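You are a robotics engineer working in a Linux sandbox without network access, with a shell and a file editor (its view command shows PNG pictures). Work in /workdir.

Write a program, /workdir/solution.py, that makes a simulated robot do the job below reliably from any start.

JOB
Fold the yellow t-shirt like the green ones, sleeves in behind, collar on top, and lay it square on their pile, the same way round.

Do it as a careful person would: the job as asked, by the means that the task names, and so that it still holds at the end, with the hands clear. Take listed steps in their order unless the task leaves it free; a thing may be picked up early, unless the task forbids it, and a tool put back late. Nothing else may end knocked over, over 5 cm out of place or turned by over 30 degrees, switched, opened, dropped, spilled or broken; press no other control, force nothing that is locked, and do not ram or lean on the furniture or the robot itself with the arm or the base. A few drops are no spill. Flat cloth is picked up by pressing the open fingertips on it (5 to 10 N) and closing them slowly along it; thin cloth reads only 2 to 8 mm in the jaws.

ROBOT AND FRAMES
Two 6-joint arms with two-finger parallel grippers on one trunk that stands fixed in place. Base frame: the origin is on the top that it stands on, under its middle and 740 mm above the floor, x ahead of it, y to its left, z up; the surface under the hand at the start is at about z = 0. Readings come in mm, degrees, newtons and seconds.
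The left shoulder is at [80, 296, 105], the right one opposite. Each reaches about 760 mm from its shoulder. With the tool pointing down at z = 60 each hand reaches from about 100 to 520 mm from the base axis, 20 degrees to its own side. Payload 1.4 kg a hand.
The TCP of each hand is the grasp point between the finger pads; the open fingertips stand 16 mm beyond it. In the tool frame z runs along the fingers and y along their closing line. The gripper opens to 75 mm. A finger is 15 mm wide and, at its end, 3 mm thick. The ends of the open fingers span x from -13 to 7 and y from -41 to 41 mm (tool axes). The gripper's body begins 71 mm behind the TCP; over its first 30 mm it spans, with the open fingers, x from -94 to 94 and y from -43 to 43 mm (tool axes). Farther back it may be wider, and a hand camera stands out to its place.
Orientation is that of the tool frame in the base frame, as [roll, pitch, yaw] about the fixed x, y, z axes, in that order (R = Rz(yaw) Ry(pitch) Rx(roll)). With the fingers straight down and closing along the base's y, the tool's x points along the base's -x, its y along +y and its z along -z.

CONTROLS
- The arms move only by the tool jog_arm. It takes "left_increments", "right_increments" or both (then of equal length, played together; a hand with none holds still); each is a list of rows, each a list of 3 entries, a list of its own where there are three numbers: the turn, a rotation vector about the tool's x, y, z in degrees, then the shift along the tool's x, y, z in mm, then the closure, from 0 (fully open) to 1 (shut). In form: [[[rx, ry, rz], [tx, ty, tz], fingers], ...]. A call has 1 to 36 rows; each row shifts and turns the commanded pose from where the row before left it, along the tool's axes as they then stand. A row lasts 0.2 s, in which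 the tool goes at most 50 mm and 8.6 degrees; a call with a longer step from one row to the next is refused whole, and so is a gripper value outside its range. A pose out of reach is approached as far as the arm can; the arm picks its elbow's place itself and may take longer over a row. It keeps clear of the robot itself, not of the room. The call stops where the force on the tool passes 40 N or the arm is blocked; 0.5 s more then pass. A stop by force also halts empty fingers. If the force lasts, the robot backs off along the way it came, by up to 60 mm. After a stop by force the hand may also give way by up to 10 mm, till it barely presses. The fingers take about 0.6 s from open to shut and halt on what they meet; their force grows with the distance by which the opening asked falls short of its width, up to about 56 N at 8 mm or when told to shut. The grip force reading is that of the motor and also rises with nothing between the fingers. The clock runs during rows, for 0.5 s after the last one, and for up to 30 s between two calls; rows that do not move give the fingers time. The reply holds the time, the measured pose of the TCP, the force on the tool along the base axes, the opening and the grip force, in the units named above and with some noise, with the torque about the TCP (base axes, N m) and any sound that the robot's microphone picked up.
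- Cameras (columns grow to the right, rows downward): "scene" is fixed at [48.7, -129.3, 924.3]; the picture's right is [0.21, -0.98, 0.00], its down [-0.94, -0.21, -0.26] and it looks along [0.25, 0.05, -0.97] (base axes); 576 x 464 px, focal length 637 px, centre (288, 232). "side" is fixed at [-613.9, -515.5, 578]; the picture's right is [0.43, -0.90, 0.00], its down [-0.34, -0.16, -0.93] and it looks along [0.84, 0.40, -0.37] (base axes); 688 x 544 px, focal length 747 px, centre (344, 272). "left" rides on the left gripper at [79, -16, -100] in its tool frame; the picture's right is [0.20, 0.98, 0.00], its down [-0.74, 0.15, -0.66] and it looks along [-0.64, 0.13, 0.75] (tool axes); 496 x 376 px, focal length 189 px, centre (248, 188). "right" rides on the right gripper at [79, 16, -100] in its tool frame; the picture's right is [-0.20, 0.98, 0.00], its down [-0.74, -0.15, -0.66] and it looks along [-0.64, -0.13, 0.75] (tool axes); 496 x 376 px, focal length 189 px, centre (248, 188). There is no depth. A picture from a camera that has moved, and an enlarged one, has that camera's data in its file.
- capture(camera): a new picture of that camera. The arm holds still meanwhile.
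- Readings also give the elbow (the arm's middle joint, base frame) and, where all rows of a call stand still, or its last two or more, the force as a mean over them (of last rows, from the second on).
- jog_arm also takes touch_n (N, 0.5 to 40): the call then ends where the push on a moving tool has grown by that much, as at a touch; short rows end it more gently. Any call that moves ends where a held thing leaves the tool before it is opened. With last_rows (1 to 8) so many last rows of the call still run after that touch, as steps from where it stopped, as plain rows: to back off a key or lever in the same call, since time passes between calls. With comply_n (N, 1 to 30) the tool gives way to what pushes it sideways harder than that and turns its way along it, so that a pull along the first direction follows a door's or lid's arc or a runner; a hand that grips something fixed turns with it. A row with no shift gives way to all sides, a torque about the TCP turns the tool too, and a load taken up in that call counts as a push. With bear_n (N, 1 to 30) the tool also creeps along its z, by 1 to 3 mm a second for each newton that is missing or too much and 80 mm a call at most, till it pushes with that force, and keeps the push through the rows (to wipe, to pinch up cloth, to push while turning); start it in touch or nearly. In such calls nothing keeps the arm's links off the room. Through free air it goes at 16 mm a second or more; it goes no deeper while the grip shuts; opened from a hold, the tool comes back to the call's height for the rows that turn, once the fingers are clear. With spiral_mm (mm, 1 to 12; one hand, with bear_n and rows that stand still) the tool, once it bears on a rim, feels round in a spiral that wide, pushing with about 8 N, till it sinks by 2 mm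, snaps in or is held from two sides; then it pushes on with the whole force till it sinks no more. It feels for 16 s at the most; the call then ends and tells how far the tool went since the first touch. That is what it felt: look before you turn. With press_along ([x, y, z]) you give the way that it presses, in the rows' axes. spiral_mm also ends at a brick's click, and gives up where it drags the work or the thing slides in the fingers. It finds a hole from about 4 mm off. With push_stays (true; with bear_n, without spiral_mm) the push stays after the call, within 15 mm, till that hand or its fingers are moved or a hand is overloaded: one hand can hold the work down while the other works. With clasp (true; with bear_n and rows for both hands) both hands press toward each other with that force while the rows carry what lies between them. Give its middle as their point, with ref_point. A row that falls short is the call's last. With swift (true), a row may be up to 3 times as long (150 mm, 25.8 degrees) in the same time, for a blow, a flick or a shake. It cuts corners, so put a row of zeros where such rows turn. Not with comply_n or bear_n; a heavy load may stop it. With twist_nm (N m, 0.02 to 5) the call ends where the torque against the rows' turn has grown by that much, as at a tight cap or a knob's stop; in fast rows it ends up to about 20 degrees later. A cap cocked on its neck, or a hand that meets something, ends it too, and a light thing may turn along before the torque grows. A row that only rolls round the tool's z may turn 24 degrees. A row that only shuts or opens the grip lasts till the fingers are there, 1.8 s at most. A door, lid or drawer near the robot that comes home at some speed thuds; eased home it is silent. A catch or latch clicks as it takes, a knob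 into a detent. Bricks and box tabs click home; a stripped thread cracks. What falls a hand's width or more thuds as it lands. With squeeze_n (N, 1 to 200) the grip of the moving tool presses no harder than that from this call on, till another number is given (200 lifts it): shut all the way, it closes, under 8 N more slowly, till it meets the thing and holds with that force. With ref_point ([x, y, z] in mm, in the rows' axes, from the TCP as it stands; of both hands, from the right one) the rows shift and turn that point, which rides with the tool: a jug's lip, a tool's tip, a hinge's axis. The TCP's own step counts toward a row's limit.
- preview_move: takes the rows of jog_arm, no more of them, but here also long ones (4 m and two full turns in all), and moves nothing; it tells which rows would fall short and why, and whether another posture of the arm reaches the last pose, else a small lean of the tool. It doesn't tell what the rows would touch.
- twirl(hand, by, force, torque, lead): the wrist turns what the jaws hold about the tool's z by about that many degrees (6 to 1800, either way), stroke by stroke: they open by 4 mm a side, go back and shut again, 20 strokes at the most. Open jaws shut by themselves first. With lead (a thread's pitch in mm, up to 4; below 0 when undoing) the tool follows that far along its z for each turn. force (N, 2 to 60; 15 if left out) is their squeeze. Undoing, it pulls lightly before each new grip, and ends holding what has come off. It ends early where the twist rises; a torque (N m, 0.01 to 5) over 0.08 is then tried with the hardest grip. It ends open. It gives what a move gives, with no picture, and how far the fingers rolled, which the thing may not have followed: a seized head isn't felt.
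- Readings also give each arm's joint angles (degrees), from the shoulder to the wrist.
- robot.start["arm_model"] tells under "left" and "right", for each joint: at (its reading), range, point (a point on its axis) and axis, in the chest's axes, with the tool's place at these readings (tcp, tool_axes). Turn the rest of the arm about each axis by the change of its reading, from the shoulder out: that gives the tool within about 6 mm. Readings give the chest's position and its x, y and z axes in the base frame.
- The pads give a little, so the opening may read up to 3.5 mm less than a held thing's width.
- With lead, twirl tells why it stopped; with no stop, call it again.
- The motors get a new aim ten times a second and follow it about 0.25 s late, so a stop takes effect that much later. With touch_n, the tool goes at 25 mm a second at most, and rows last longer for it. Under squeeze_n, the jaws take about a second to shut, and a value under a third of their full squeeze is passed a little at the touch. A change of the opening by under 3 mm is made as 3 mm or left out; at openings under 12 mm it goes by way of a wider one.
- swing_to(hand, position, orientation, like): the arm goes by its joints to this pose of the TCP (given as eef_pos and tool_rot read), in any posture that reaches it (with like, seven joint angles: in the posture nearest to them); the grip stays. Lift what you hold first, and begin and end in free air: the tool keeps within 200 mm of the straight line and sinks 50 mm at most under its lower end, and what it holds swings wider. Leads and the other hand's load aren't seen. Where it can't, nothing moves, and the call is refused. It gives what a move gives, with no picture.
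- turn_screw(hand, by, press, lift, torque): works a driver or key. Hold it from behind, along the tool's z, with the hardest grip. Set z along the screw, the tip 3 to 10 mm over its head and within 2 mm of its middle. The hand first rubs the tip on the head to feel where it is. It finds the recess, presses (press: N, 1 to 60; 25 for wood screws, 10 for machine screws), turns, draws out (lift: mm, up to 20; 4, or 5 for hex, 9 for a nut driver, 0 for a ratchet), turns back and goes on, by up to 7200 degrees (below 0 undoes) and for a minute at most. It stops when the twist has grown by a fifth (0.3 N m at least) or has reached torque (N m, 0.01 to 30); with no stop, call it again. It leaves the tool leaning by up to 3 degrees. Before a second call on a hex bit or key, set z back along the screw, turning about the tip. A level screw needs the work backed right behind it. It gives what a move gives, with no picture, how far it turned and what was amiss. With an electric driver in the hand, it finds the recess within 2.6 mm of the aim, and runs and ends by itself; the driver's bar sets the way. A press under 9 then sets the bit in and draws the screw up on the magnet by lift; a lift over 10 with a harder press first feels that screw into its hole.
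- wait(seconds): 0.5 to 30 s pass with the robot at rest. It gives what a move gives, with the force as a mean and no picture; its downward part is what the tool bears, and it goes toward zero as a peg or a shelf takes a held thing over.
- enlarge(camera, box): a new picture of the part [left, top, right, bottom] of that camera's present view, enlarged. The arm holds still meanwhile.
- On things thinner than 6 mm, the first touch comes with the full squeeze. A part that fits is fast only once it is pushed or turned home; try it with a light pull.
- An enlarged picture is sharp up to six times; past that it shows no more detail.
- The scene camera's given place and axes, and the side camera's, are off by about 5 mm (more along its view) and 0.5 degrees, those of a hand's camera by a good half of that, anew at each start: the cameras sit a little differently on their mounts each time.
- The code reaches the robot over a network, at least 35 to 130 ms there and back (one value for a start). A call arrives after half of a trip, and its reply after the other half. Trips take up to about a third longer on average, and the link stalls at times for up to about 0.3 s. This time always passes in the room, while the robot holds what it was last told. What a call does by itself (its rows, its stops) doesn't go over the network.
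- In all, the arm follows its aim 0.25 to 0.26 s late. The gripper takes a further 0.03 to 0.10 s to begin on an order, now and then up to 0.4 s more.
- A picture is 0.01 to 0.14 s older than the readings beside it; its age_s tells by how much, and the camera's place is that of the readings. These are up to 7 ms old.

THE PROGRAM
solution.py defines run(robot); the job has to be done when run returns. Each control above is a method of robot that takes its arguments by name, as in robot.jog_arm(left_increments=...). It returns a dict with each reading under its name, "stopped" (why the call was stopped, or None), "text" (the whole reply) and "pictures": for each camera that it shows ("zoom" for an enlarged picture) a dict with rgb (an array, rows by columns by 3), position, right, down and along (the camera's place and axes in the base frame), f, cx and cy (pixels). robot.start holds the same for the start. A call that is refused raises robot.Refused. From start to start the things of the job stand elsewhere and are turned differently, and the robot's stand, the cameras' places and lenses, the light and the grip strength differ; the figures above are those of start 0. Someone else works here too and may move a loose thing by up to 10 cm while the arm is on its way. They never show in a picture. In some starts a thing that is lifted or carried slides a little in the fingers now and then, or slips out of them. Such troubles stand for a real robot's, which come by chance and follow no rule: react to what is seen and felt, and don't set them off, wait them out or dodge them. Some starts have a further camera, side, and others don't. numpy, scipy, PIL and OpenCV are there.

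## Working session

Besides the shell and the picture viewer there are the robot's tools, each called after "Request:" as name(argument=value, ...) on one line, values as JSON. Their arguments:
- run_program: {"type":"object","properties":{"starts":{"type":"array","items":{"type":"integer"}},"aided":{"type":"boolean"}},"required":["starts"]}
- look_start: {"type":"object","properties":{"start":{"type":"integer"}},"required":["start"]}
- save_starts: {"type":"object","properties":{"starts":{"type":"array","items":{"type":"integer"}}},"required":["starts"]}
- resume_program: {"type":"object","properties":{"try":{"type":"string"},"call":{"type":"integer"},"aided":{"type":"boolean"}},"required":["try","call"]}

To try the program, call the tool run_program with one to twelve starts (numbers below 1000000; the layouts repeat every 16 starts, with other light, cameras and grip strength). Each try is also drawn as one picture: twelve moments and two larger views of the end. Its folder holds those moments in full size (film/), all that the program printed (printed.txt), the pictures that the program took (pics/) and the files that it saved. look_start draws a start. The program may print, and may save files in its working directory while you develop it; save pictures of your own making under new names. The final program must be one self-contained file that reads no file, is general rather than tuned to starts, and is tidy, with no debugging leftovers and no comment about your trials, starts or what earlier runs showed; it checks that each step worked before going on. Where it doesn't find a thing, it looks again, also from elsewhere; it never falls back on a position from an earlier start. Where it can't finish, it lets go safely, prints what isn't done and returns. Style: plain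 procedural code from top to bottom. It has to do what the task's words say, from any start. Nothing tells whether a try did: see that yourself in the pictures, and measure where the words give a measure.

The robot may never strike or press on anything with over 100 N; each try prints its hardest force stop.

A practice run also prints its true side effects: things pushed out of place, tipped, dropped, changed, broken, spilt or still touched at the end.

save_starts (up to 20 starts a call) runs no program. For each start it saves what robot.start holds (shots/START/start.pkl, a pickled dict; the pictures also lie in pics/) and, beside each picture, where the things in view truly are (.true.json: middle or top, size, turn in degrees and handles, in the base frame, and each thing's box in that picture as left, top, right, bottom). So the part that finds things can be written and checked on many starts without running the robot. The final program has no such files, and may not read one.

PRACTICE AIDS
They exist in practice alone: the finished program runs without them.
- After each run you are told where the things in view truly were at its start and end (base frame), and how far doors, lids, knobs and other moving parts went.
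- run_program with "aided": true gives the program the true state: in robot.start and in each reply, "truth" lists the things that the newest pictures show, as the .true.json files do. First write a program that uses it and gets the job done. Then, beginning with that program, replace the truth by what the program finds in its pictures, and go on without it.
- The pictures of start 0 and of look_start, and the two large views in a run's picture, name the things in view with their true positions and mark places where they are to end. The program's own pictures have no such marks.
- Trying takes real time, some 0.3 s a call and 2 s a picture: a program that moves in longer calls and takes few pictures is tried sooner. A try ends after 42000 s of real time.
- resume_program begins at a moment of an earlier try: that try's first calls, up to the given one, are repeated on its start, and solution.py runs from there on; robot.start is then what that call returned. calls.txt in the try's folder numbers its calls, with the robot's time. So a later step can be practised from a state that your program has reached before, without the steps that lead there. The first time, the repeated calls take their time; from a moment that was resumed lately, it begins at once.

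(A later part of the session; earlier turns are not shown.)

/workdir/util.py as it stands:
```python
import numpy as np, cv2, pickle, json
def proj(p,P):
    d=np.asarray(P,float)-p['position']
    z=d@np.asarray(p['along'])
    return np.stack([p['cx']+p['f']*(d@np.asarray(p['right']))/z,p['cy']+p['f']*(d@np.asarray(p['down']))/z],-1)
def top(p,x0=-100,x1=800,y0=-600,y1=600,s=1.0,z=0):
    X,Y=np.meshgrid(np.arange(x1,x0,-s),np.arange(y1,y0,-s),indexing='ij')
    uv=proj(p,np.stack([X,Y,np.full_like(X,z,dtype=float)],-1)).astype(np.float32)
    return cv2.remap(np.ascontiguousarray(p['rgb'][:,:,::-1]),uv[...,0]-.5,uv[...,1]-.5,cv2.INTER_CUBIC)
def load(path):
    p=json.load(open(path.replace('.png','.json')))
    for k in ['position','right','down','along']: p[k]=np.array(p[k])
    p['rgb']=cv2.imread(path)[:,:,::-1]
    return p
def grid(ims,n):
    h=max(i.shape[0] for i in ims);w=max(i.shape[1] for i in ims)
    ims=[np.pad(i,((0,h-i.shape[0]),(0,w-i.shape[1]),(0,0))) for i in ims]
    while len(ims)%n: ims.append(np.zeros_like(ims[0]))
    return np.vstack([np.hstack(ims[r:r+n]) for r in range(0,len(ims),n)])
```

Request:
run_program(starts=[5], aided=true)

```text
start 5: the program ran to its end; ended at 12 s after 10 calls; force stops 0; side effects: none; picture: runs/002_start5/film.png
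truly, at the start (base frame, mm): yellow stamped t-shirt middle [228.0, -173.0, 30.0], its own corners (two of the hem, then the upper outer ends) [[195.0, -189.0, 2.0], [161.0, -141.0, 2.0], [174.0, -181.0, 23.0], [252.0, -148.0, 2.0]], the middle of its top edge [207.0, -104.0, 2.0], 21% lying open; folded green t-shirt middle [474.0, -321.0, 31.0], turned -73.0 degrees; folded green t-shirt middle [477.0, -312.0, 10.0], turned -76.0 degrees
truly, at the end (base frame, mm): yellow stamped t-shirt middle [228.0, -173.0, 30.0], its own corners (two of the hem, then the upper outer ends) [[195.0, -189.0, 2.0], [161.0, -141.0, 2.0], [174.0, -181.0, 23.0], [252.0, -148.0, 2.0]], the middle of its top edge [207.0, -104.0, 2.0], 21% lying open; folded green t-shirt middle [474.0, -321.0, 31.0], turned -73.0 degrees; folded green t-shirt middle [477.0, -312.0, 10.0], turned -76.0 degrees
1.1, -291.8, 123.1] [178.8, 0.0, 179.6] [-0.4, 0.4, -1.5] [] 9316.923327445984
time: 1.0
left_eef_pos: [389.2, 219.1, 139.2]
left_tool_rot: [-178.8, -0.2, 179.5]
left_force: [-0.7, 0.6, -0.5]
left_mean force: [0.04, -0.04, -0.12]
left_ft_torque: [0.02, 0.0, -0.01]
left_finger_gap: 75.2
left_finger_force: 0.1
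left_joint angles: [11.8, 25.1, 0.0, 70.6, 84.2, 88.7, 11.3]
left_elbow: [188.9, 273.1, 344.0]
right_eef_pos: [401.1, -291.8, 123.1]
right_tool_rot: [178.8, 0.0, 179.6]
right_force: [-0.4, 0.4, -1.5]
right_mean force: [-0.05, -0.19, 0.34]
right_ft_torque: [-0.01, -0.02, -0.03]
right_finger_gap: 75.2
right_finger_force: 0.0
right_joint angles: [0.7, 25.5, 0.0, 73.7, 80.7, 88.8, 1.1]
right_elbow: [193.8, -298.1, 343.0]
left joints allow a turn about the tool's z of: [130.0, -110.0]
right joints allow a turn about the tool's z of: [120.0, -120.0]
chest position: [0.0, -0.0, 104.9]
chest axes: [[1.0, 0.0, 0.0], [0.0, 1.0, 0.0], [0.0, 0.0, 1.0]]
2.0 None [389.2, 219.1, 139.2] [-178.8, -0.2, 179.5] [-0.2, -0.3, -0.3] [401.1, -291.8, 123.1] [178.8, 0.0, 179.6] [-1.0, 0.3, -0.3] [] 9318.572252988815
5.0 None [226.4, 274.3, 131.4] [-179.0, 0.9, -179.6] [4.1, -2.7, 3.2] [173.8, -539.9, 149.5] [179.9, 1.5, 114.5] [-1.1, 7.1, -4.1] [] 9323.335385084152
6.0 None [226.2, 274.5, 131.3] [-179.0, 0.8, -179.7] [4.8, -2.3, 3.5] [173.1, -539.1, 149.9] [179.9, 1.3, 114.7] [-2.0, 7.9, -5.3] [] 9324.757516622543
taken ['stopped', 'text', 'taken', 'truth', 'pictures']
2.32 times; it has an f, cx and cy of its own {'position': array([ 303.3, -118.6,  980.7]), 'right': array([0.9995, 0.0307, 0.    ]), 'down': array([ 0.0304, -0.9925, -0.1183]), 'along': array([-0.0036,  0.1182, -0.993 ]), 'f': 1298.9, 'cx': 394.7, 'cy': 4.6, 'age_s': 0.054, 'rgb': (464, 576, 3)} 9326.66480088234
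2.88 times; it has an f, cx and cy of its own {'position': array([ 303.3, -118.6,  980.7]), 'right': array([0.9995, 0.0307, 0.    ]), 'down': array([ 0.0304, -0.9925, -0.1183]), 'along': array([-0.0036,  0.1182, -0.993 ]), 'f': 1612.5, 'cx': -2.9, 'cy': -204.2, 'age_s': 0.03, 'rgb': (464, 576, 3)} 9327.31622672081
right hand would fall short: row 1 (row 1: joint 4 at its end (1 is at the shoulder); short by 318.0 mm and 0.0 degrees; no clear posture reaches the last pose from here) ['stopped', 'text', 'right hand would fall short', 'truth', 'pictures']
12.1 None [225.6, 274.8, 130.8] [-179.0, 0.7, -179.7] [4.6, -1.9, 2.9] [173.2, -539.9, 150.3] [179.9, 1.4, 114.7] [-2.0, 7.3, -4.2] [] 9335.836048841476
```

```bash
cd /workdir; ls -R runs/002_start5; cat runs/002_start5/calls.txt; head -c 600 runs/002_start5/printed.txt; python3 -c "
from util import *
import glob
f=sorted(glob.glob('runs/002_start5/pics/*.png'));print(f)
cv2.imwrite('v/a.png',grid([cv2.imread(x) for x in f if '000_' not in x],2))
"
```

```text
runs/002_start5:
calls.txt
film
film.png
pics
printed.txt
solution.py

runs/002_start5/film:
00_0s.png
01_0s.png
02_6s.png
03_6s.png
04_6s.png
05_6s.png
06_6s.png
07_12s.png
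08_12s.png
09_12s.png
10_12s.png
11_12s.png

runs/002_start5/pics:
000_left.json
000_left.png
000_right.json
000_right.png
000_scene.json
000_scene.png
000_side.json
000_side.png
006_scene.json
006_scene.png
007_zoom.json
007_zoom.png
008_zoom.json
008_zoom.png
009_side.json
009_side.png
1 1.0 s jog_arm
2 2.0 s jog_arm
3 5.0 s jog_arm
4 6.0 s jog_arm
5 6.1 s capture
6 6.2 s enlarge
7 6.3 s enlarge
8 6.4 s capture
9 6.5 s preview_move
10 12.1 s wait
0.0 None [389.1, 219.0, 139.2] [-178.8, -0.2, 179.5] [-0.5, 0.4, -0.9] [401.0, -292.2, 123.2] [178.9, 0.0, 179.6] [-0.6, 0.0, 0.7] ['scene', 'right', 'left', 'side'] 9315.275038719177
1.0 None [389.2, 219.1, 139.2] [-178.8, -0.2, 179.5] [-0.7, 0.6, -0.5] [401.1, -291.8, 123.1] [178.8, 0.0, 179.6] [-0.4, 0.4, -1.5] [] 9316.923327445984
time: 1.0
left_eef_pos: [389.2, 219.1, 139.2]
left_tool_rot: [-178.8, -0.2, 179.5]
left_force: [-0.7, 0.6, -0.5]
left_mean force: [0.04, -0.04, -0.12]
left_ft_torque: [0.02, 0.0, -0.01]
left_finger_gap: 75.2
left_finger_force: 0.1
left_joint angles: [11.8, 25.1, ['runs/002_start5/pics/000_left.png', 'runs/002_start5/pics/000_right.png', 'runs/002_start5/pics/000_scene.png', 'runs/002_start5/pics/000_side.png', 'runs/002_start5/pics/006_scene.png', 'runs/002_start5/pics/007_zoom.png', 'runs/002_start5/pics/008_zoom.png', 'runs/002_start5/pics/009_side.png']
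```

View /workdir/v/a.png

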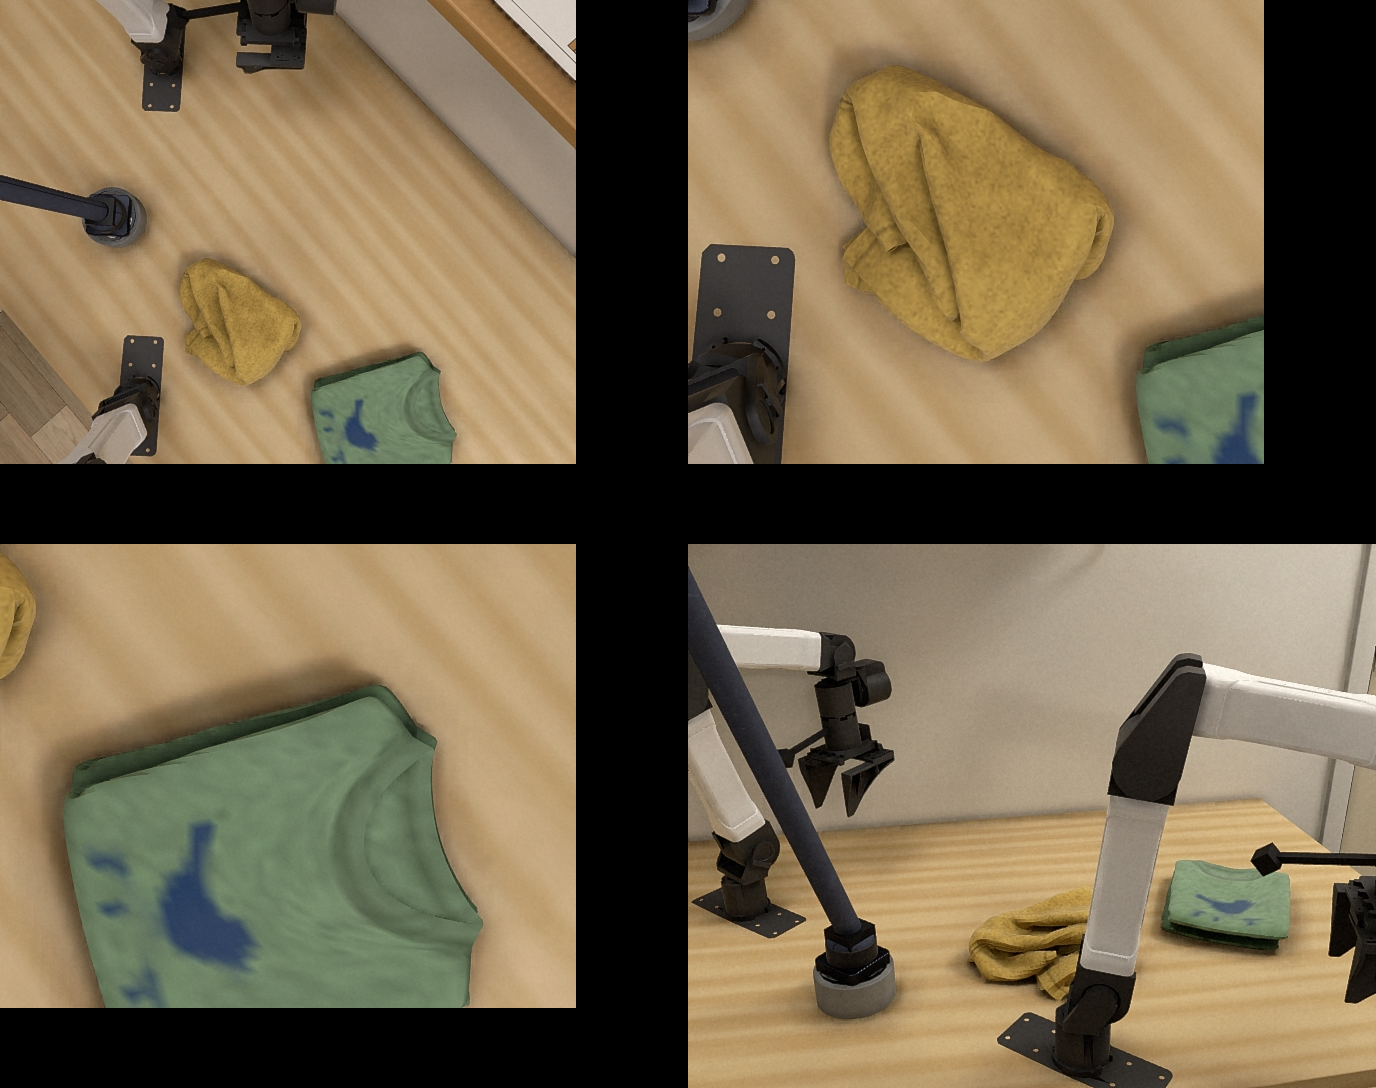

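```bash
cd /workdir; cat > kin.py <<'E'
import numpy as np
from scipy.spatial.transform import Rotation as Rot

SIDE = {"left": 1.0, "right": -1.0}
DOWN = np.diag([-1.0, 1.0, -1.0])
UPPER_ARM, FOREARM, FOREARM_BEND = 264.0, 252.2, 13.76
WRIST, HAND, HAND_OFFSET = 74.0, 165.7, 44.5
JOINT_LOW = np.array([-140.0, -85.0, 5.0, -85.0, 6.0, -114.0])
JOINT_HIGH = np.array([140.0, 115.0, 171.0, 86.0, 174.0, 114.0])


def rot(axis, degrees):
    return Rot.from_euler(axis, degrees, degrees=True).as_matrix()


def tool(heading, tilt=0.0, spin=0.0):
    """Tool axes: fingers tilted from straight down toward a heading, then spun about themselves."""
    return rot("z", heading) @ rot("y", -tilt) @ DOWN @ rot("z", spin)


def joints(hand, p, R):
    """Joint angles for a pose of the TCP, with the elbow and the wrist points; None out of reach."""
    base = np.array([60.0, 300.0 * SIDE[hand], 105.0])
    w = p - HAND_OFFSET * R[:, 0] - HAND * R[:, 2] - base
    yaw = np.arctan2(w[1], w[0])
    out = np.array([np.cos(yaw), np.sin(yaw), 0.0])
    across = np.array([-out[1], out[0], 0.0])
    up = np.array([0.0, 0.0, 1.0])
    z = R[:, 2]
    pitch = np.arctan2(z @ out, z[2]) % (2 * np.pi)
    r, h = w @ out - 20.0 - WRIST * np.sin(pitch), w[2] - WRIST * np.cos(pitch)
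    d = np.hypot(r, h)
    c = (d * d - UPPER_ARM ** 2 - FOREARM ** 2) / (2 * UPPER_ARM * FOREARM)
    if abs(c) > 0.985:
        return None
    bend = np.arccos(c)
    q2 = np.arctan2(r, h) - np.arctan2(FOREARM * np.sin(bend), UPPER_ARM + FOREARM * np.cos(bend))
    q3 = bend + np.radians(FOREARM_BEND)
    x0 = np.cos(pitch) * out - np.sin(pitch) * up
    roll = np.arctan2(R[:, 0] @ np.cross(z, x0), R[:, 0] @ x0)
    q = np.degrees([yaw, q2, q3, pitch - q2 - q3, np.arccos(np.clip(z @ across, -1, 1)), roll])
    elbow = base + (20.0 + UPPER_ARM * np.sin(q2)) * out + UPPER_ARM * np.cos(q2) * up
    return q, elbow, base + (20.0 + r) * out + h * up, base + w


def margin(hand, p, R):
    """Degrees by which the joints stay inside their ranges at a pose (negative: out of reach)."""
    found = joints(hand, np.asarray(p, float), R)
    if found is None:
        return -90.0
    return float(min((found[0] - JOINT_LOW).min(), (JOINT_HIGH - found[0]).min()))
E
python3 -c "
from kin import *
import pickle
for i in [0,3,7]:
  s=pickle.load(open(f'shots/{i}/start.pkl','rb'))
  for h in SIDE:
    R=Rot.from_euler('xyz',s[h+'_tool_rot'],degrees=True).as_matrix()
    j=joints(h,np.array(s[h+'_eef_pos']),R)
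    print(j[0].round(1),s[h+'_joint angles'],j[1].round(),s[h+'_elbow'])
# reach table for right arm: radial distance vs height: range of tilts
for z in [15,60,150,250,350,450,550,620]:
  o=[]
  for r in range(150,760,50):
    t=[t for t in range(-30,121,5) if margin('right',[60+r,-300,z],tool(0,t))>0]
    o.append(f'{r}:{t[0]}..{t[-1]}' if t else f'{r}:-')
  print(z,*o)
"
python3 -c "
from util import *
# wall, shelf, table edges from pictures
def ray(p,u,v,z=0):
    d=p['along']+p['right']*(u-p['cx'])/p['f']+p['down']*(v-p['cy'])/p['f']
    return (p['position']+d*(z-p['position'][2])/d[2]).round()
p=load('runs/002_start5/pics/006_scene.png')
print('wall',ray(p,345,32),ray(p,575,257))
print('table edge',ray(p,0,311),ray(p,85,405))
for z in [500,600,700]: print('shelf',z,ray(p,428,0,z),ray(p,575,147,z))
p=load('shots/6/pics/000_scene.png')
ims=[cv2.imread(f'shots/{i}/pics/000_scene.png') for i in [6,15,3]]
cv2.imwrite('v/a.png',grid(ims,3))
"
```

```text
[-11.9  24.9  74.2  81.   91.2 -11.2] [11.9, 24.7, 0.0, 74.3, 81.0, 88.8, 11.2] [188. 273. 345.] [188.0, 273.0, 345.0]
[ 0.5 25.6 73.9 81.  88.9  0.9] [0.6, 25.6, 0.0, 73.9, 81.2, 88.9, 0.9] [ 194. -299.  343.] [193.9, -299.1, 343.0]
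[-12.3  24.6  74.3  80.8  91.1 -11.3] [12.3, 24.5, 0.0, 74.3, 81.0, 88.9, 11.3] [187. 272. 345.] [187.0, 271.9, 345.2]
[ 0.6 25.7 73.6 81.  88.9  0.9] [0.6, 25.6, 0.0, 73.8, 81.0, 88.9, 0.9] [ 195. -299.  343.] [194.0, -299.1, 343.1]
[-12.1  24.7  74.2  81.   91.2 -11.4] [12.1, 24.6, 0.0, 74.2, 81.0, 88.8, 11.4] [187. 273. 345.] [187.1, 273.0, 344.9]
[ 0.6 25.6 73.9 81.1 89.1  1.2] [0.6, 25.6, 0.0, 73.9, 81.2, 89.1, 1.2] [ 194. -298.  343.] [193.9, -299.0, 343.0]
15 150:-30..45 200:-30..45 250:-30..55 300:-25..60 350:-20..75 400:-10..80 450:0..80 500:10..85 550:20..90 600:35..95 650:45..105 700:60..115 750:75..110
60 150:-30..50 200:-30..60 250:-25..60 300:-20..70 350:-10..80 400:-5..85 450:5..85 500:15..90 550:25..95 600:35..100 650:50..105 700:60..115 750:75..115
150 150:0..65 200:-5..75 250:-5..85 300:0..85 350:5..95 400:10..100 450:15..100 500:25..100 550:35..105 600:45..110 650:55..115 700:70..120 750:85..120
250 150:30..75 200:25..90 250:20..110 300:20..110 350:25..115 400:25..115 450:30..115 500:40..115 550:50..115 600:60..120 650:70..120 700:80..120 750:100..120
350 150:50..75 200:45..120 250:45..120 300:45..120 350:45..120 400:45..120 450:50..120 500:60..120 550:65..120 600:75..120 650:85..120 700:95..120 750:-
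450 150:70..75 200:65..120 250:65..120 300:65..120 350:65..120 400:70..120 450:75..120 500:80..120 550:85..120 600:95..120 650:105..120 700:- 750:-
550 150:- 200:85..120 250:85..120 300:85..120 350:90..120 400:90..120 450:95..120 500:100..120 550:105..120 600:120..120 650:- 700:- 750:-
620 150:- 200:105..120 250:105..120 300:105..120 350:105..120 400:110..120 450:110..120 500:120..120 550:- 600:- 650:- 700:- 750:-
wall [393. 372.   0.] [804. -31.   0.]
table edge [-195. -155.    0.] [ -36. -309.    0.]
shelf 500 [422. 155. 500.] [552.  22. 500.]
shelf 600 [398.  98. 600.] [500.  -7. 600.]
shelf 700 [373.  41. 700.] [448. -37. 700.]
```

View /workdir/v/a.png

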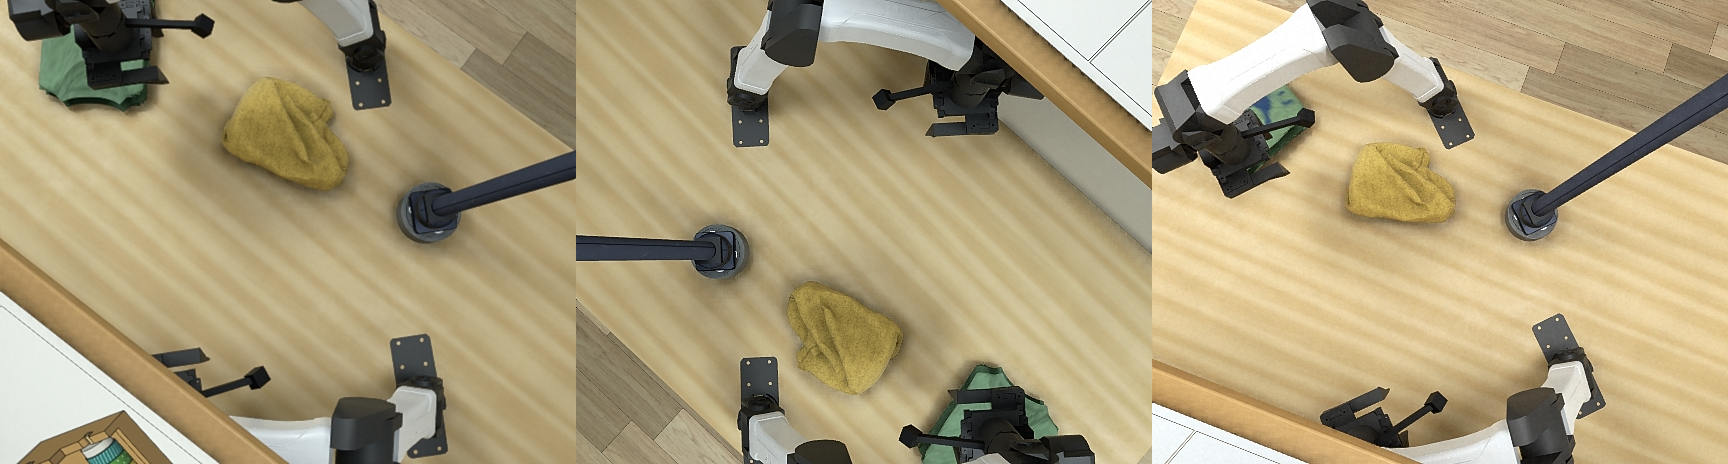

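```bash
cd /workdir; cat >> util.py <<'E'
def ray(p,u,v,z=0):
    d=p['along']+p['right']*(u-p['cx'])/p['f']+p['down']*(v-p['cy'])/p['f']
    return (p['position']+d*(z-p['position'][2])/d[2])
E
python3 -c "
from util import *
n=np.array([.7,.714,0])
for z in [500,600,650,700]:
  p=load('shots/6/pics/000_scene.png'); a=ray(p,145,351,z)@n
  p=load('shots/5/pics/000_scene.png'); b=ray(p,500,72,z)@n
  p=load('shots/15/pics/000_scene.png'); c=ray(p,465,105,z)@n
  print(z,a,b,c)
p=load('shots/3/pics/000_scene.png'); print(ray(p,50,0),ray(p,20,55))
"
```

```text
500 351.9990055919671 404.02099720605446 378.3281614432221
600 328.9613085161587 346.5233069197939 330.69347344919385
650 317.4424599782545 317.77446177666366 306.8761294521797
700 305.9236114403504 289.0256166335334 283.0587854551656
[ 444.77831238 -747.62082002    0.        ] [ 549.50343909 -653.48928761    0.        ]
```

```bash
cd /workdir; cat > motion.py <<'E'

aim = {}
last = {}


def measured(hand):
    return (np.array(last[hand + "_eef_pos"], float),
            Rot.from_euler("xyz", last[hand + "_tool_rot"], degrees=True).as_matrix())


def note(reply):
    last.update(reply)
    return reply


def resync(hand):
    aim[hand][0], aim[hand][1] = measured(hand)


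def path_rows(hand, poses):
    rows = []
    for p, R, grip in poses:
        p0, R0, _ = aim[hand]
        turn = Rot.from_matrix(R0.T @ R).as_rotvec(degrees=True)
        rows.append([turn.tolist(), (R0.T @ (p - p0)).tolist(), float(grip)])
        aim[hand] = [np.array(p, float), R, grip]
    return rows


def play(robot, paths, **options):
    """Runs one pose a row for each hand named; False if the robot stopped early."""
    count = max(len(poses) for poses in paths.values())
    for first in range(0, count, 36):
        rows = {h + "_increments": path_rows(h, [poses[min(i, len(poses) - 1)] for i in range(first, min(count, first + 36))])
                for h, poses in paths.items()}
        note(robot.jog_arm(**rows, **options))
        if last["stopped"]:
            print("STOP", last["stopped"])
            for hand in paths:
                resync(hand)
            return False
    return True


def move(robot, goals, speed=200.0, rest=0, **options):
    """goals: for each hand a list of (position, axes, grip); None keeps a value. The hands pass their waypoints together."""
    paths = {h: [] for h in goals}
    at = {h: list(aim[h]) for h in goals}
    for k in range(max(len(g) for g in goals.values())):
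        to = {h: [a if b is None else b for a, b in zip(at[h], g[min(k, len(g) - 1)])] for h, g in goals.items()}
        turns = {h: Rot.from_matrix(at[h][1].T @ to[h][1]).as_rotvec() for h in goals}
        steps = max(max(np.linalg.norm(np.subtract(to[h][0], at[h][0])) / (0.2 * speed),
                        np.degrees(np.linalg.norm(turns[h])) / 8.4) for h in goals)
        steps = max(1, int(np.ceil(steps)))
        for h in goals:
            for s in np.arange(1, steps + 1) / steps:
                paths[h].append(((1 - s) * np.array(at[h][0]) + s * np.array(to[h][0]),
                                 at[h][1] @ Rot.from_rotvec(s * turns[h]).as_matrix(),
                                 (1 - s) * at[h][2] + s * to[h][2]))
        at = to
    for h in goals:
        paths[h] += [paths[h][-1]] * rest
        worst = min((margin(h, p, R), i) for i, (p, R, _) in enumerate(paths[h]))
        if worst[0] < -2:
            print("REACH", h, worst, paths[h][worst[1]][0])
    return play(robot, paths, **options)


def begin(robot):
    note(robot.start)
    for hand in SIDE:
        aim[hand] = [*measured(hand), 0.0 if last[hand + "_finger_gap"] > 15 else 1.0]


def facing(hand, p):
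    return np.degrees(np.arctan2(p[1] - 300.0 * SIDE[hand], p[0] - 60.0))


def show(tag="", hands=SIDE):
    import time
    print(tag, last["time"], round(time.time() % 10000), *[f"{h[0]} p{last[h+'_eef_pos']} e{(measured(h)[0]-aim[h][0]).round(1)} f{last[h+'_force']} gap {last[h+'_finger_gap']} {last[h+'_finger_force']}" for h in hands])


def snap(robot, *cameras):
    for c in cameras:
        r = robot.capture(camera=c)
    for t in r.get("truth", []):
        if "yellow" in t["name"]:
            print("   truth", str([t["own_corners"], t["neck"], t["lies_open"], t["top_z"]]).replace(".0", ""))
E
cat > exp.py <<'E'
def run(robot):
    begin(robot)
    P=np.array([165,-185,0.]); h=facing('right',P)
    Z=lambda z:np.array([0,0,z])
    move(robot,{'right':[(P+Z(120),tool(h),0.3)],'left':[([220,280,130],tool(0),0)]}); show('above')
    snap(robot,'right')
    move(robot,{'right':[(P+Z(40),None,None)]}); show('low')
    move(robot,{'right':[(P+Z(0),None,None)]},speed=25,touch_n=6); show('touch'); print(last['text'][:300])
    move(robot,{'right':[(None,None,None)]},rest=1); show('still')
    move(robot,{'right':[(None,None,1)]},rest=2); show('shut')
    snap(robot,'right')
    move(robot,{'right':[(P+Z(120),None,None),([250,-60,350],tool(50,65),None),([300,-20,540],tool(50,100),None)]},rest=3); show('up')
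    snap(robot,'scene','side','left')
    move(robot,{'right':[([380,-20,540],tool(45,105),None),([480,-60,400],tool(30,75),None),([300,-150,250],tool(30,45),None),([180,-200,60],tool(40,0),None)]},rest=3); show('down')
    snap(robot,'scene','side')
E
cat kin.py motion.py exp.py > solution.py
```

```text
(no output)
```

Request:
run_program(starts=[5], aided=true)

```text
start 5: the program ran to its end; ended at 18 s after 14 calls; force stops 0; side effects: fair tee is still touched; picture: runs/003_start5/film.png
truly, at the start (base frame, mm): yellow stamped t-shirt middle [228.0, -173.0, 30.0], its own corners (two of the hem, then the upper outer ends) [[195.0, -189.0, 2.0], [161.0, -141.0, 2.0], [174.0, -181.0, 23.0], [252.0, -148.0, 2.0]], the middle of its top edge [207.0, -104.0, 2.0], 21% lying open; folded green t-shirt middle [474.0, -321.0, 31.0], turned -73.0 degrees; folded green t-shirt middle [477.0, -312.0, 10.0], turned -76.0 degrees
truly, at the end (base frame, mm): yellow stamped t-shirt middle [401.0, -91.0, 27.0], its own corners (two of the hem, then the upper outer ends) [[431.0, -81.0, 2.0], [420.0, -79.0, 4.0], [195.0, -203.0, 78.0], [494.0, 16.0, 1.0]], the middle of its top edge [349.0, -89.0, 2.0], 30% lying open; folded green t-shirt middle [474.0, -321.0, 31.0], turned -73.0 degrees; folded green t-shirt middle [477.0, -312.0, 10.0], turned -76.0 degrees
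above 2.0 9483 l p[228.0, 274.8, 133.5] e[ 8.  -5.2  3.5] f[5.2, -2.5, 3.2] gap 75.2 0.2 r p[168.0, -179.7, 122.0] e[3.  5.3 2. ] f[4.1, 2.7, 2.7] gap 52.0 0.0
   truth [[[195, -189, 2], [161, -141, 2], [174, -181, 23], [252, -148, 2]], [207, -104, 2], 0.21, 78]
low 3.1 9489 l p[227.6, 275.1, 133.2] e[ 7.6 -4.9  3.2] f[5.8, -2.4, 3.2] gap 75.2 0.0 r p[158.7, -188.7, 48.4] e[-6.3 -3.7  8.4] f[0.0, -1.0, 3.1] gap 52.0 0.1
touch 4.1 9506 l p[227.6, 275.1, 133.2] e[ 7.6 -4.9  3.2] f[5.6, -3.0, 3.7] gap 75.2 0.1 r p[164.2, -182.7, 43.6] e[-0.8  2.3 43.6] f[-0.1, 0.2, 4.1] gap 52.0 0.1
time: 4.1
left_eef_pos: [227.6, 275.1, 133.2]
left_tool_rot: [-178.9, 0.7, -179.8]
left_force: [5.6, -3.0, 3.7]
left_ft_torque: [-0.1, -0.06, 0.1]
left_finger_gap: 75.2
left_finger_force: 0.1
left_joint angles: [5.9, -13.7, 0.0, 114.6, 78.2, 89.0, 6.1]
left_elbow: [18.0, 303.9, 362.2]
right_eef_pos:
still 5.1 9522 l p[227.5, 275.2, 133.1] e[ 7.5 -4.8  3.1] f[4.9, -1.5, 2.8] gap 75.2 0.1 r p[164.2, -182.7, 43.5] e[-0.8  2.3 43.5] f[-0.4, -1.2, 3.7] gap 52.0 0.1
shut 7.3 9555 l p[227.4, 275.3, 133.1] e[ 7.4 -4.7  3.1] f[4.6, -2.2, 2.6] gap 75.2 0.0 r p[164.6, -182.1, 42.0] e[-0.4  2.9 42. ] f[-0.5, 0.0, 2.8] gap 2.0 59.3
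   truth [[[195, -189, 2], [162, -138, 2], [172, -177, 17], [252, -148, 2]], [208, -100, 2], 0.21, 73]
up 12.1 9621 l p[226.9, 275.5, 132.8] e[ 6.9 -4.5  2.8] f[4.7, -1.5, 3.3] gap 75.2 0.0 r p[297.8, -20.5, 562.5] e[-2.2 -0.5 22.5] f[-3.3, -1.2, -7.5] gap 2.0 59.4
   truth [[[295, -51, 102], [248, -15, 253], [310, -7, 564], [333, 54, 110]], [234, 27, 344], 0.1, 581]
down 17.6 9693 l p[226.3, 275.7, 132.5] e[ 6.3 -4.3  2.5] f[3.8, -1.6, 2.9] gap 75.2 0.1 r p[183.0, -201.9, 101.5] e[ 3.  -1.9 41.5] f[0.0, -1.9, 1.8] gap 2.0 59.2
   truth [[[431, -81, 2], [420, -79, 4], [195, -203, 78], [494, 16, 1]], [349, -89, 2], 0.3, 98]
```

```bash
cd /workdir; cat > pv.py <<'E'
import sys,glob
from util import *
# pv.py run [filter] [cols] [scale]
run=sorted(glob.glob('runs/*'))[-1] if sys.argv[1]=='-' else glob.glob(f'runs/{sys.argv[1]}*')[0]
flt=sys.argv[2].split(',') if len(sys.argv)>2 else ['']
n=int(sys.argv[3]) if len(sys.argv)>3 else 3
s=float(sys.argv[4]) if len(sys.argv)>4 else 1
fs=[f for f in sorted(glob.glob(run+'/pics/*.png')) if '/000_' not in f and any(k in f.split('/')[-1] for k in flt)]
ims=[]
for f in fs:
    im=cv2.imread(f); k=s*464/im.shape[0]
    im=cv2.resize(im,None,fx=k,fy=k,interpolation=cv2.INTER_AREA)
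    cv2.putText(im,f.split('/')[-1][:-4],(3,14),0,0.5,(0,0,255),1); ims.append(im)
cv2.imwrite('v/a.png',grid(ims,n)); print(run,len(fs))
E
python3 pv.py - "" 3 0.9
```

```text
runs/003_start5 7
```

View /workdir/v/a.png

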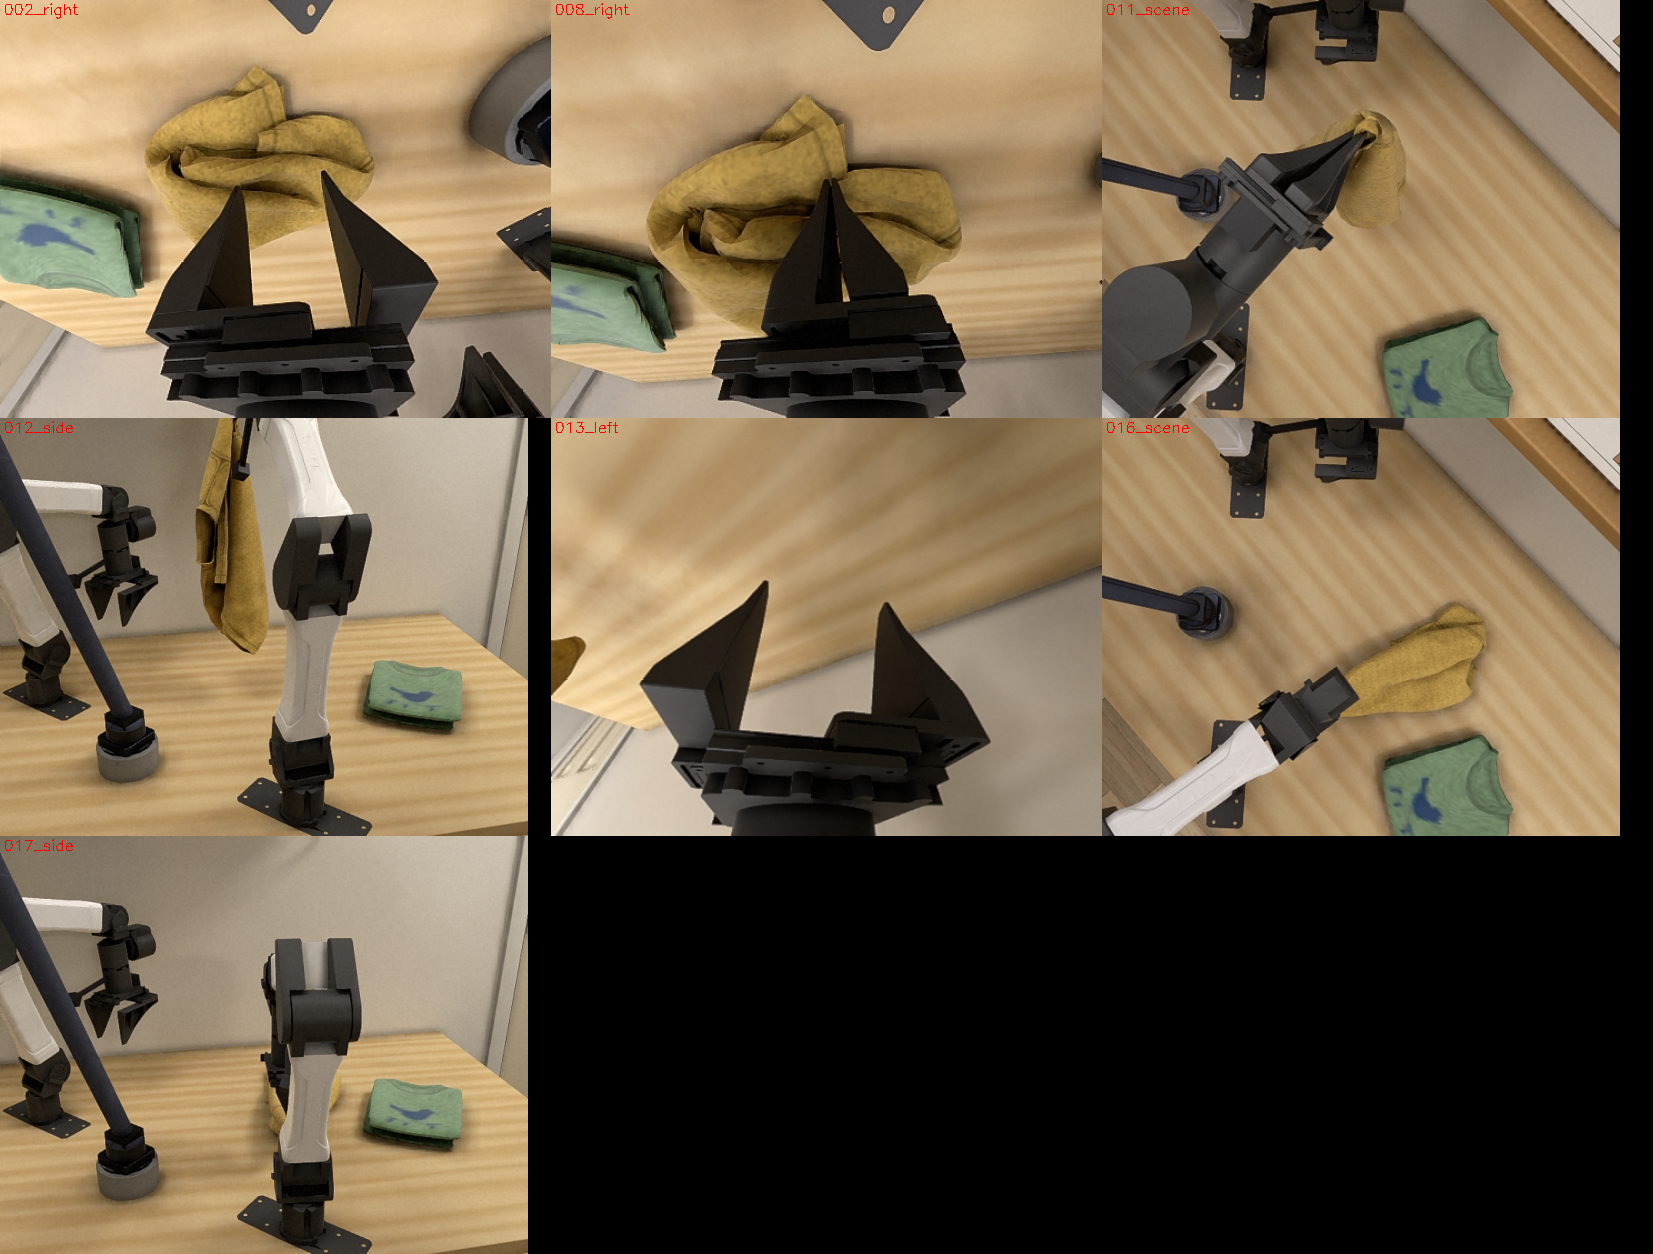

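```bash
cd /workdir; cat > exp.py <<'E'
def run(robot):
    begin(robot)
    var={5:0,3:1,6:2,9:3}[{303:5,240:3,253:6,157:9}[int(robot.start['pictures']['scene']['position'][0])]]
    P=np.array([[165,-185,0.],[140,-215,0],[150,-200,0],[320,-160,0]][var]); h=facing('right',P)
    Z=lambda z:np.array([0,0,z])
    move(robot,{'right':[(P+Z(130),tool(h),0.4),(P+Z(60),None,None)],'left':[([220,280,130],tool(0),0)]},speed=240); show('above',['right'])
    snap(robot,'right')
    if var==0:
        move(robot,{'right':[(P+Z(0),None,None)]},speed=25,touch_n=12); print([(k,v) for k,v in last.items() if 'left' not in k and k not in('text','truth','pictures')]); resync('right')
    else:
        move(robot,{'right':[(P+Z(8),None,None)]},speed=100,rest=1); show('low',['right'])
    move(robot,{'right':[(None,None,1)]}); show('shut',['right'])
    snap(robot,'right')
    move(robot,{'right':[(P+Z(120),None,None),([250,-60,350],tool(50,65),None),([300,-20,520],tool(50,100),None)]},speed=240); show('up',['right'])
    snap(robot,'side')
    move(robot,{'right':[([330,130,430],tool(58,100),None),([320,20,300],tool(50,70),None),([300,-120,160],tool(35,35),None),([280,-230,60],tool(20,20),None)]},speed=240); show('down',['right'])
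    snap(robot,'scene','side')
E
cat kin.py motion.py exp.py > solution.py
```

```text
(no output)
```

Request:
run_program(starts=[5,3,6,9], aided=true)

```text
start 5: the program ran to its end; ended at 13 s after 10 calls; force stops 0; side effects: fair tee is still touched; picture: runs/004_start5/film.png
truly, at the start (base frame, mm): yellow stamped t-shirt middle [228.0, -173.0, 30.0], its own corners (two of the hem, then the upper outer ends) [[195.0, -189.0, 2.0], [161.0, -141.0, 2.0], [174.0, -181.0, 23.0], [252.0, -148.0, 2.0]], the middle of its top edge [207.0, -104.0, 2.0], 21% lying open; folded green t-shirt middle [474.0, -321.0, 31.0], turned -73.0 degrees; folded green t-shirt middle [477.0, -312.0, 10.0], turned -76.0 degrees
truly, at the end (base frame, mm): yellow stamped t-shirt middle [351.0, 5.0, 23.0], its own corners (two of the hem, then the upper outer ends) [[277.0, -19.0, 1.0], [300.0, 92.0, 26.0], [299.0, -218.0, 33.0], [359.0, 61.0, 1.0]], the middle of its top edge [288.0, 31.0, 24.0], 28% lying open; folded green t-shirt middle [474.0, -321.0, 31.0], turned -73.0 degrees; folded green t-shirt middle [477.0, -312.0, 10.0], turned -76.0 degrees
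, [-0.05, 0.2, 0.03]), ('right_finger_gap', 44.8), ('right_finger_force', 0.1), ('right_joint angles', [47.6, -13.8, 0.0, 134.5, 59.1, 89.1, -0.2]), ('right_elbow', [30.9, -331.8, 361.0]), ('chest position', [0.0, -0.0, 104.9]), ('chest axes', [[1.0, 0.0, 0.0], [0.0, 1.0, 0.0], [0.0, 0.0, 1.0]]), ('arm_model', {'left': {'at': [11.79, 25.12, 0.0, 70.62, 84.26, 88.78, 11.27], 'range': [[-148.0, 173.0], [-88.0, 118.0], [0.0, 0.0], [2.0, 175.0], [-88.0, 88.0], [2.0, 178.0], [-118.0, 118.0]], 'point': [[60.0, 300.0, -40.9], [79.6, 295.9, 0.0], [79.6, 295.9, 0.0], [189.3, 273.0, 239.1], [433.8, 221.9, 274.2], [472.4, 213.9, 200.2], [433.6, 221.2, 165.0]], 'axis': [[0.0, 0.0, -1.0], [0.2044, 0.9789, 0.0], [0.0, 0.0, 0.0], [0.2044, 0.9789, 0.0], [0.2044, 0.9789, 0.0], [0.9789, -0.2044, -0.0001], [0.0044, 0.0209, 0.9998]], 'slides': [False, False, False, False, False, False, False], 'tcp': [389.0, 218.9, 34.2], 'tool_axes': [[-1.0, 0.0091, 0.0043], [0.009, 0.9997, -0.0209], [-0.0044, -0.0209, -0.9998]]}, 'right': {'at': [0.63, 25.52, 0.0, 73.71, 80.78, 88.86, 1.05], 'range': [[-148.0, 173.0], [-88.0, 118.0], [0.0, 0.0], [2.0, 175.0], [-88.0, 88.0], [2.0, 178.0], [-118.0, 118.0]], 'point': [[60.0, -300.0, -40.9], [80.0, -299.8, 0.0], [80.0, -299.8, 0.0], [193.7, -298.5, 238.3], [445.2, -295.7, 258.2], [484.7, -295.3, 184.2], [445.1, -295.0, 148.9]], 'axis': [[0.0, 0.0, 1.0], [-0.0111, 0.9999, 0.0], [0.0, 0.0, 0.0], [-0.0111, 0.9999, 0.0], [-0.0111, 0.9999, 0.0], [-0.9999, -0.0111, 0.0002], [-0.0004, 0.02, -0.9998]], 'slides': [False, False, False, False, False, False, False], 'tcp': [401.1, -292.1, 18.0], 'tool_axes': [[-1.0, 0.0072, 0.0005], [0.0073, 0.9998, 0.02], [-0.0004, 0.02, -0.9998]]}}), ("right joints allow a turn about the tool's z of", [130.0, 0.0]), ('right hand out of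 reach, approached as far as the arm can', "row 5 (row 5: the arm would meet the robot's body; short by 5.0 mm and 0.0 degrees)")]
shut 5.2 9863 r p[163.3, -183.9, 46.8] e[ 0.3 -0.2 -0.8] f[0.5, 0.3, 3.6] gap 1.6 58.7
   truth [[[195, -189, 2], [161, -140, 2], [172, -180, 18], [252, -148, 2]], [208, -102, 2], 0.21, 75]
up 8.9 9911 r p[296.8, -15.7, 489.5] e[ -3.2   4.3 -30.5] f[-4.9, -1.8, -7.1] gap 1.6 59.1
   truth [[[314, -29, 22], [265, 5, 172], [308, 7, 486], [359, 84, 38]], [249, 46, 265], 0.11, 507]
down 13.0 9959 r p[281.3, -231.6, 57.8] e[ 1.3 -1.6 -2.2] f[-0.8, 1.7, 3.8] gap 1.6 59.3
   truth [[[277, -19, 1], [300, 91, 26], [299, -218, 33], [359, 61, 1]], [288, 31, 24], 0.28, 56]

start 3: the program ran to its end; ended at 6 s after 10 calls; force stops 0; side effects: none; picture: runs/004_start3/film.png
truly, at the start (base frame, mm): yellow stamped t-shirt middle [228.0, -173.0, 30.0], its own corners (two of the hem, then the upper outer ends) [[195.0, -189.0, 2.0], [161.0, -141.0, 2.0], [174.0, -181.0, 23.0], [252.0, -148.0, 2.0]], the middle of its top edge [207.0, -104.0, 2.0], 21% lying open; folded green t-shirt middle [450.0, -426.0, 31.0], turned -71.0 degrees; folded green t-shirt middle [453.0, -417.0, 10.0], turned -73.0 degrees
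truly, at the end (base frame, mm): yellow stamped t-shirt middle [228.0, -173.0, 30.0], its own corners (two of the hem, then the upper outer ends) [[195.0, -189.0, 2.0], [161.0, -141.0, 2.0], [174.0, -181.0, 23.0], [252.0, -148.0, 2.0]], the middle of its top edge [207.0, -104.0, 2.0], 21% lying open; folded green t-shirt middle [450.0, -426.0, 31.0], turned -71.0 degrees; folded green t-shirt middle [453.0, -417.0, 10.0], turned -73.0 degrees
above 2.2 9812 r p[135.3, -214.9, 89.9] e[-4.7  0.1 29.9] f[3.5, 0.0, 3.9] gap 45.1 0.0
   truth [[[195, -189, 2], [161, -141, 2], [174, -181, 23], [252, -148, 2]], [207, -104, 2], 0.21, 78]
low 3.0 9814 r p[136.9, -213.5, 89.6] e[-3.1  1.5 81.6] f[3.2, 0.9, 3.6] gap 45.1 0.0
shut 4.1 9816 r p[136.8, -213.5, 89.5] e[-3.2  1.5 81.5] f[2.5, -0.4, 3.2] gap 0.0 39.1
   truth [[[195, -189, 2], [161, -141, 2], [174, -181, 23], [252, -148, 2]], [207, -104, 2], 0.21, 78]
up 5.3 9819 r p[140.5, -210.4, 153.8] e[-159.5 -190.4 -366.2] f[-1.1, -2.0, -3.9] gap 0.0 39.2
   truth [[[195, -189, 2], [161, -141, 2], [174, -181, 23], [252, -148, 2]], [207, -104, 2], 0.21, 78]
down 6.3 9822 r p[86.5, -233.1, 111.3] e[-193.5   -3.1   51.3] f[3.7, -0.7, 4.1] gap 0.0 39.8
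   truth [[[195, -189, 2], [161, -141, 2], [174, -181, 23], [252, -148, 2]], [207, -104, 2], 0.21, 78]

start 6: the program ran to its end; ended at 7 s after 10 calls; force stops 0; side effects: none; picture: runs/004_start6/film.png
truly, at the start (base frame, mm): yellow stamped t-shirt middle [228.0, -173.0, 30.0], its own corners (two of the hem, then the upper outer ends) [[195.0, -189.0, 2.0], [161.0, -141.0, 2.0], [174.0, -181.0, 23.0], [252.0, -148.0, 2.0]], the middle of its top edge [207.0, -104.0, 2.0], 21% lying open; folded green t-shirt middle [525.0, -378.0, 31.0], turned -11.0 degrees; folded green t-shirt middle [524.0, -370.0, 10.0], turned -14.0 degrees
truly, at the end (base frame, mm): yellow stamped t-shirt middle [228.0, -173.0, 30.0], its own corners (two of the hem, then the upper outer ends) [[195.0, -189.0, 2.0], [161.0, -141.0, 2.0], [174.0, -181.0, 23.0], [252.0, -148.0, 2.0]], the middle of its top edge [207.0, -104.0, 2.0], 21% lying open
above 2.2 9811 r p[145.5, -199.7, 76.3] e[-4.5  0.3 16.3] f[0.9, -2.4, 3.3] gap 44.9 0.1
   truth [[[195, -189, 2], [161, -141, 2], [174, -181, 23], [252, -148, 2]], [207, -104, 2], 0.21, 78]
low 3.1 9813 r p[149.3, -195.9, 75.3] e[-0.7  4.1 67.3] f[-0.2, -0.6, 2.5] gap 44.9 0.0
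shut 4.0 9815 r p[149.3, -196.0, 75.1] e[-0.7  4.  67.1] f[0.5, 0.1, 2.7] gap 0.0 46.2
   truth [[[195, -189, 2], [161, -141, 2], [174, -181, 23], [252, -148, 2]], [207, -104, 2], 0.21, 78]
up 5.3 9817 r p[150.1, -195.2, 157.4] e[-149.9 -175.2 -362.6] f[-0.3, -0.6, -4.1] gap 0.0 46.5
   truth [[[195, -189, 2], [161, -141, 2], [174, -181, 23], [252, -148, 2]], [207, -104, 2], 0.21, 78]
down 6.6 9821 r p[74.4, -220.2, 94.9] e[-205.6    9.8   34.9] f[5.0, 3.0, 4.1] gap 0.0 46.5
   truth [[[195, -189, 2], [161, -141, 2], [174, -181, 23], [252, -148, 2]], [207, -104, 2], 0.21, 78]

start 9: the program ran to its end; ended at 14 s after 10 calls; force stops 0; side effects: fair tee is still touched; picture: runs/004_start9/film.png
truly, at the start (base frame, mm): yellow stamped t-shirt middle [228.0, -173.0, 30.0], its own corners (two of the hem, then the upper outer ends) [[195.0, -189.0, 2.0], [161.0, -141.0, 2.0], [174.0, -181.0, 23.0], [252.0, -148.0, 2.0]], the middle of its top edge [207.0, -104.0, 2.0], 21% lying open; folded green t-shirt middle [524.0, -372.0, 31.0], turned -68.0 degrees; folded green t-shirt middle [528.0, -362.0, 10.0], turned -71.0 degrees
truly, at the end (base frame, mm): yellow stamped t-shirt middle [263.0, -140.0, 27.0], its own corners (two of the hem, then the upper outer ends) [[305.0, -56.0, 20.0], [264.0, -41.0, 2.0], [277.0, 12.0, 1.0], [293.0, -138.0, 33.0]], the middle of its top edge [243.0, -124.0, 23.0], 24% lying open; folded green t-shirt middle [524.0, -372.0, 31.0], turned -68.0 degrees; folded green t-shirt middle [528.0, -362.0, 10.0], turned -71.0 degrees
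above 1.9 9818 r p[311.3, -159.7, 64.6] e[-8.7  0.3  4.6] f[4.4, 3.7, 3.0] gap 44.8 0.0
   truth [[[195, -189, 2], [162, -141, 2], [175, -181, 23], [252, -148, 2]], [207, -104, 2], 0.21, 79]
low 3.4 9842 r p[319.2, -155.1, 17.6] e[-0.8  4.9  9.6] f[0.0, 0.8, 4.1] gap 44.8 0.0
shut 5.0 9867 r p[320.2, -155.1, 17.4] e[0.2 4.9 9.4] f[-1.1, 1.7, 3.6] gap 2.2 55.4
   truth [[[195, -189, 2], [163, -140, 2], [173, -180, 22], [252, -148, 1]], [212, -101, 2], 0.2, 79]
up 9.1 9925 r p[298.6, -20.2, 499.2] e[ -1.4  -0.2 -20.8] f[-3.4, -1.9, -8.4] gap 2.2 55.9
   truth [[[325, 20, 266], [281, -34, 164], [273, 31, 211], [307, 22, 376]], [278, 10, 385], 0.13, 519]
down 13.3 9984 r p[276.5, -232.0, 62.0] e[-3.5 -2.   2. ] f[4.3, 2.5, 2.5] gap 2.2 56.0
   truth [[[305, -56, 20], [264, -41, 2], [277, 12, 1], [293, -138, 33]], [243, -124, 23], 0.24, 95]
```

```bash
cd /workdir; ls runs
```

```text
002_start5
003_start5
004_start3
004_start5
004_start6
004_start9
```

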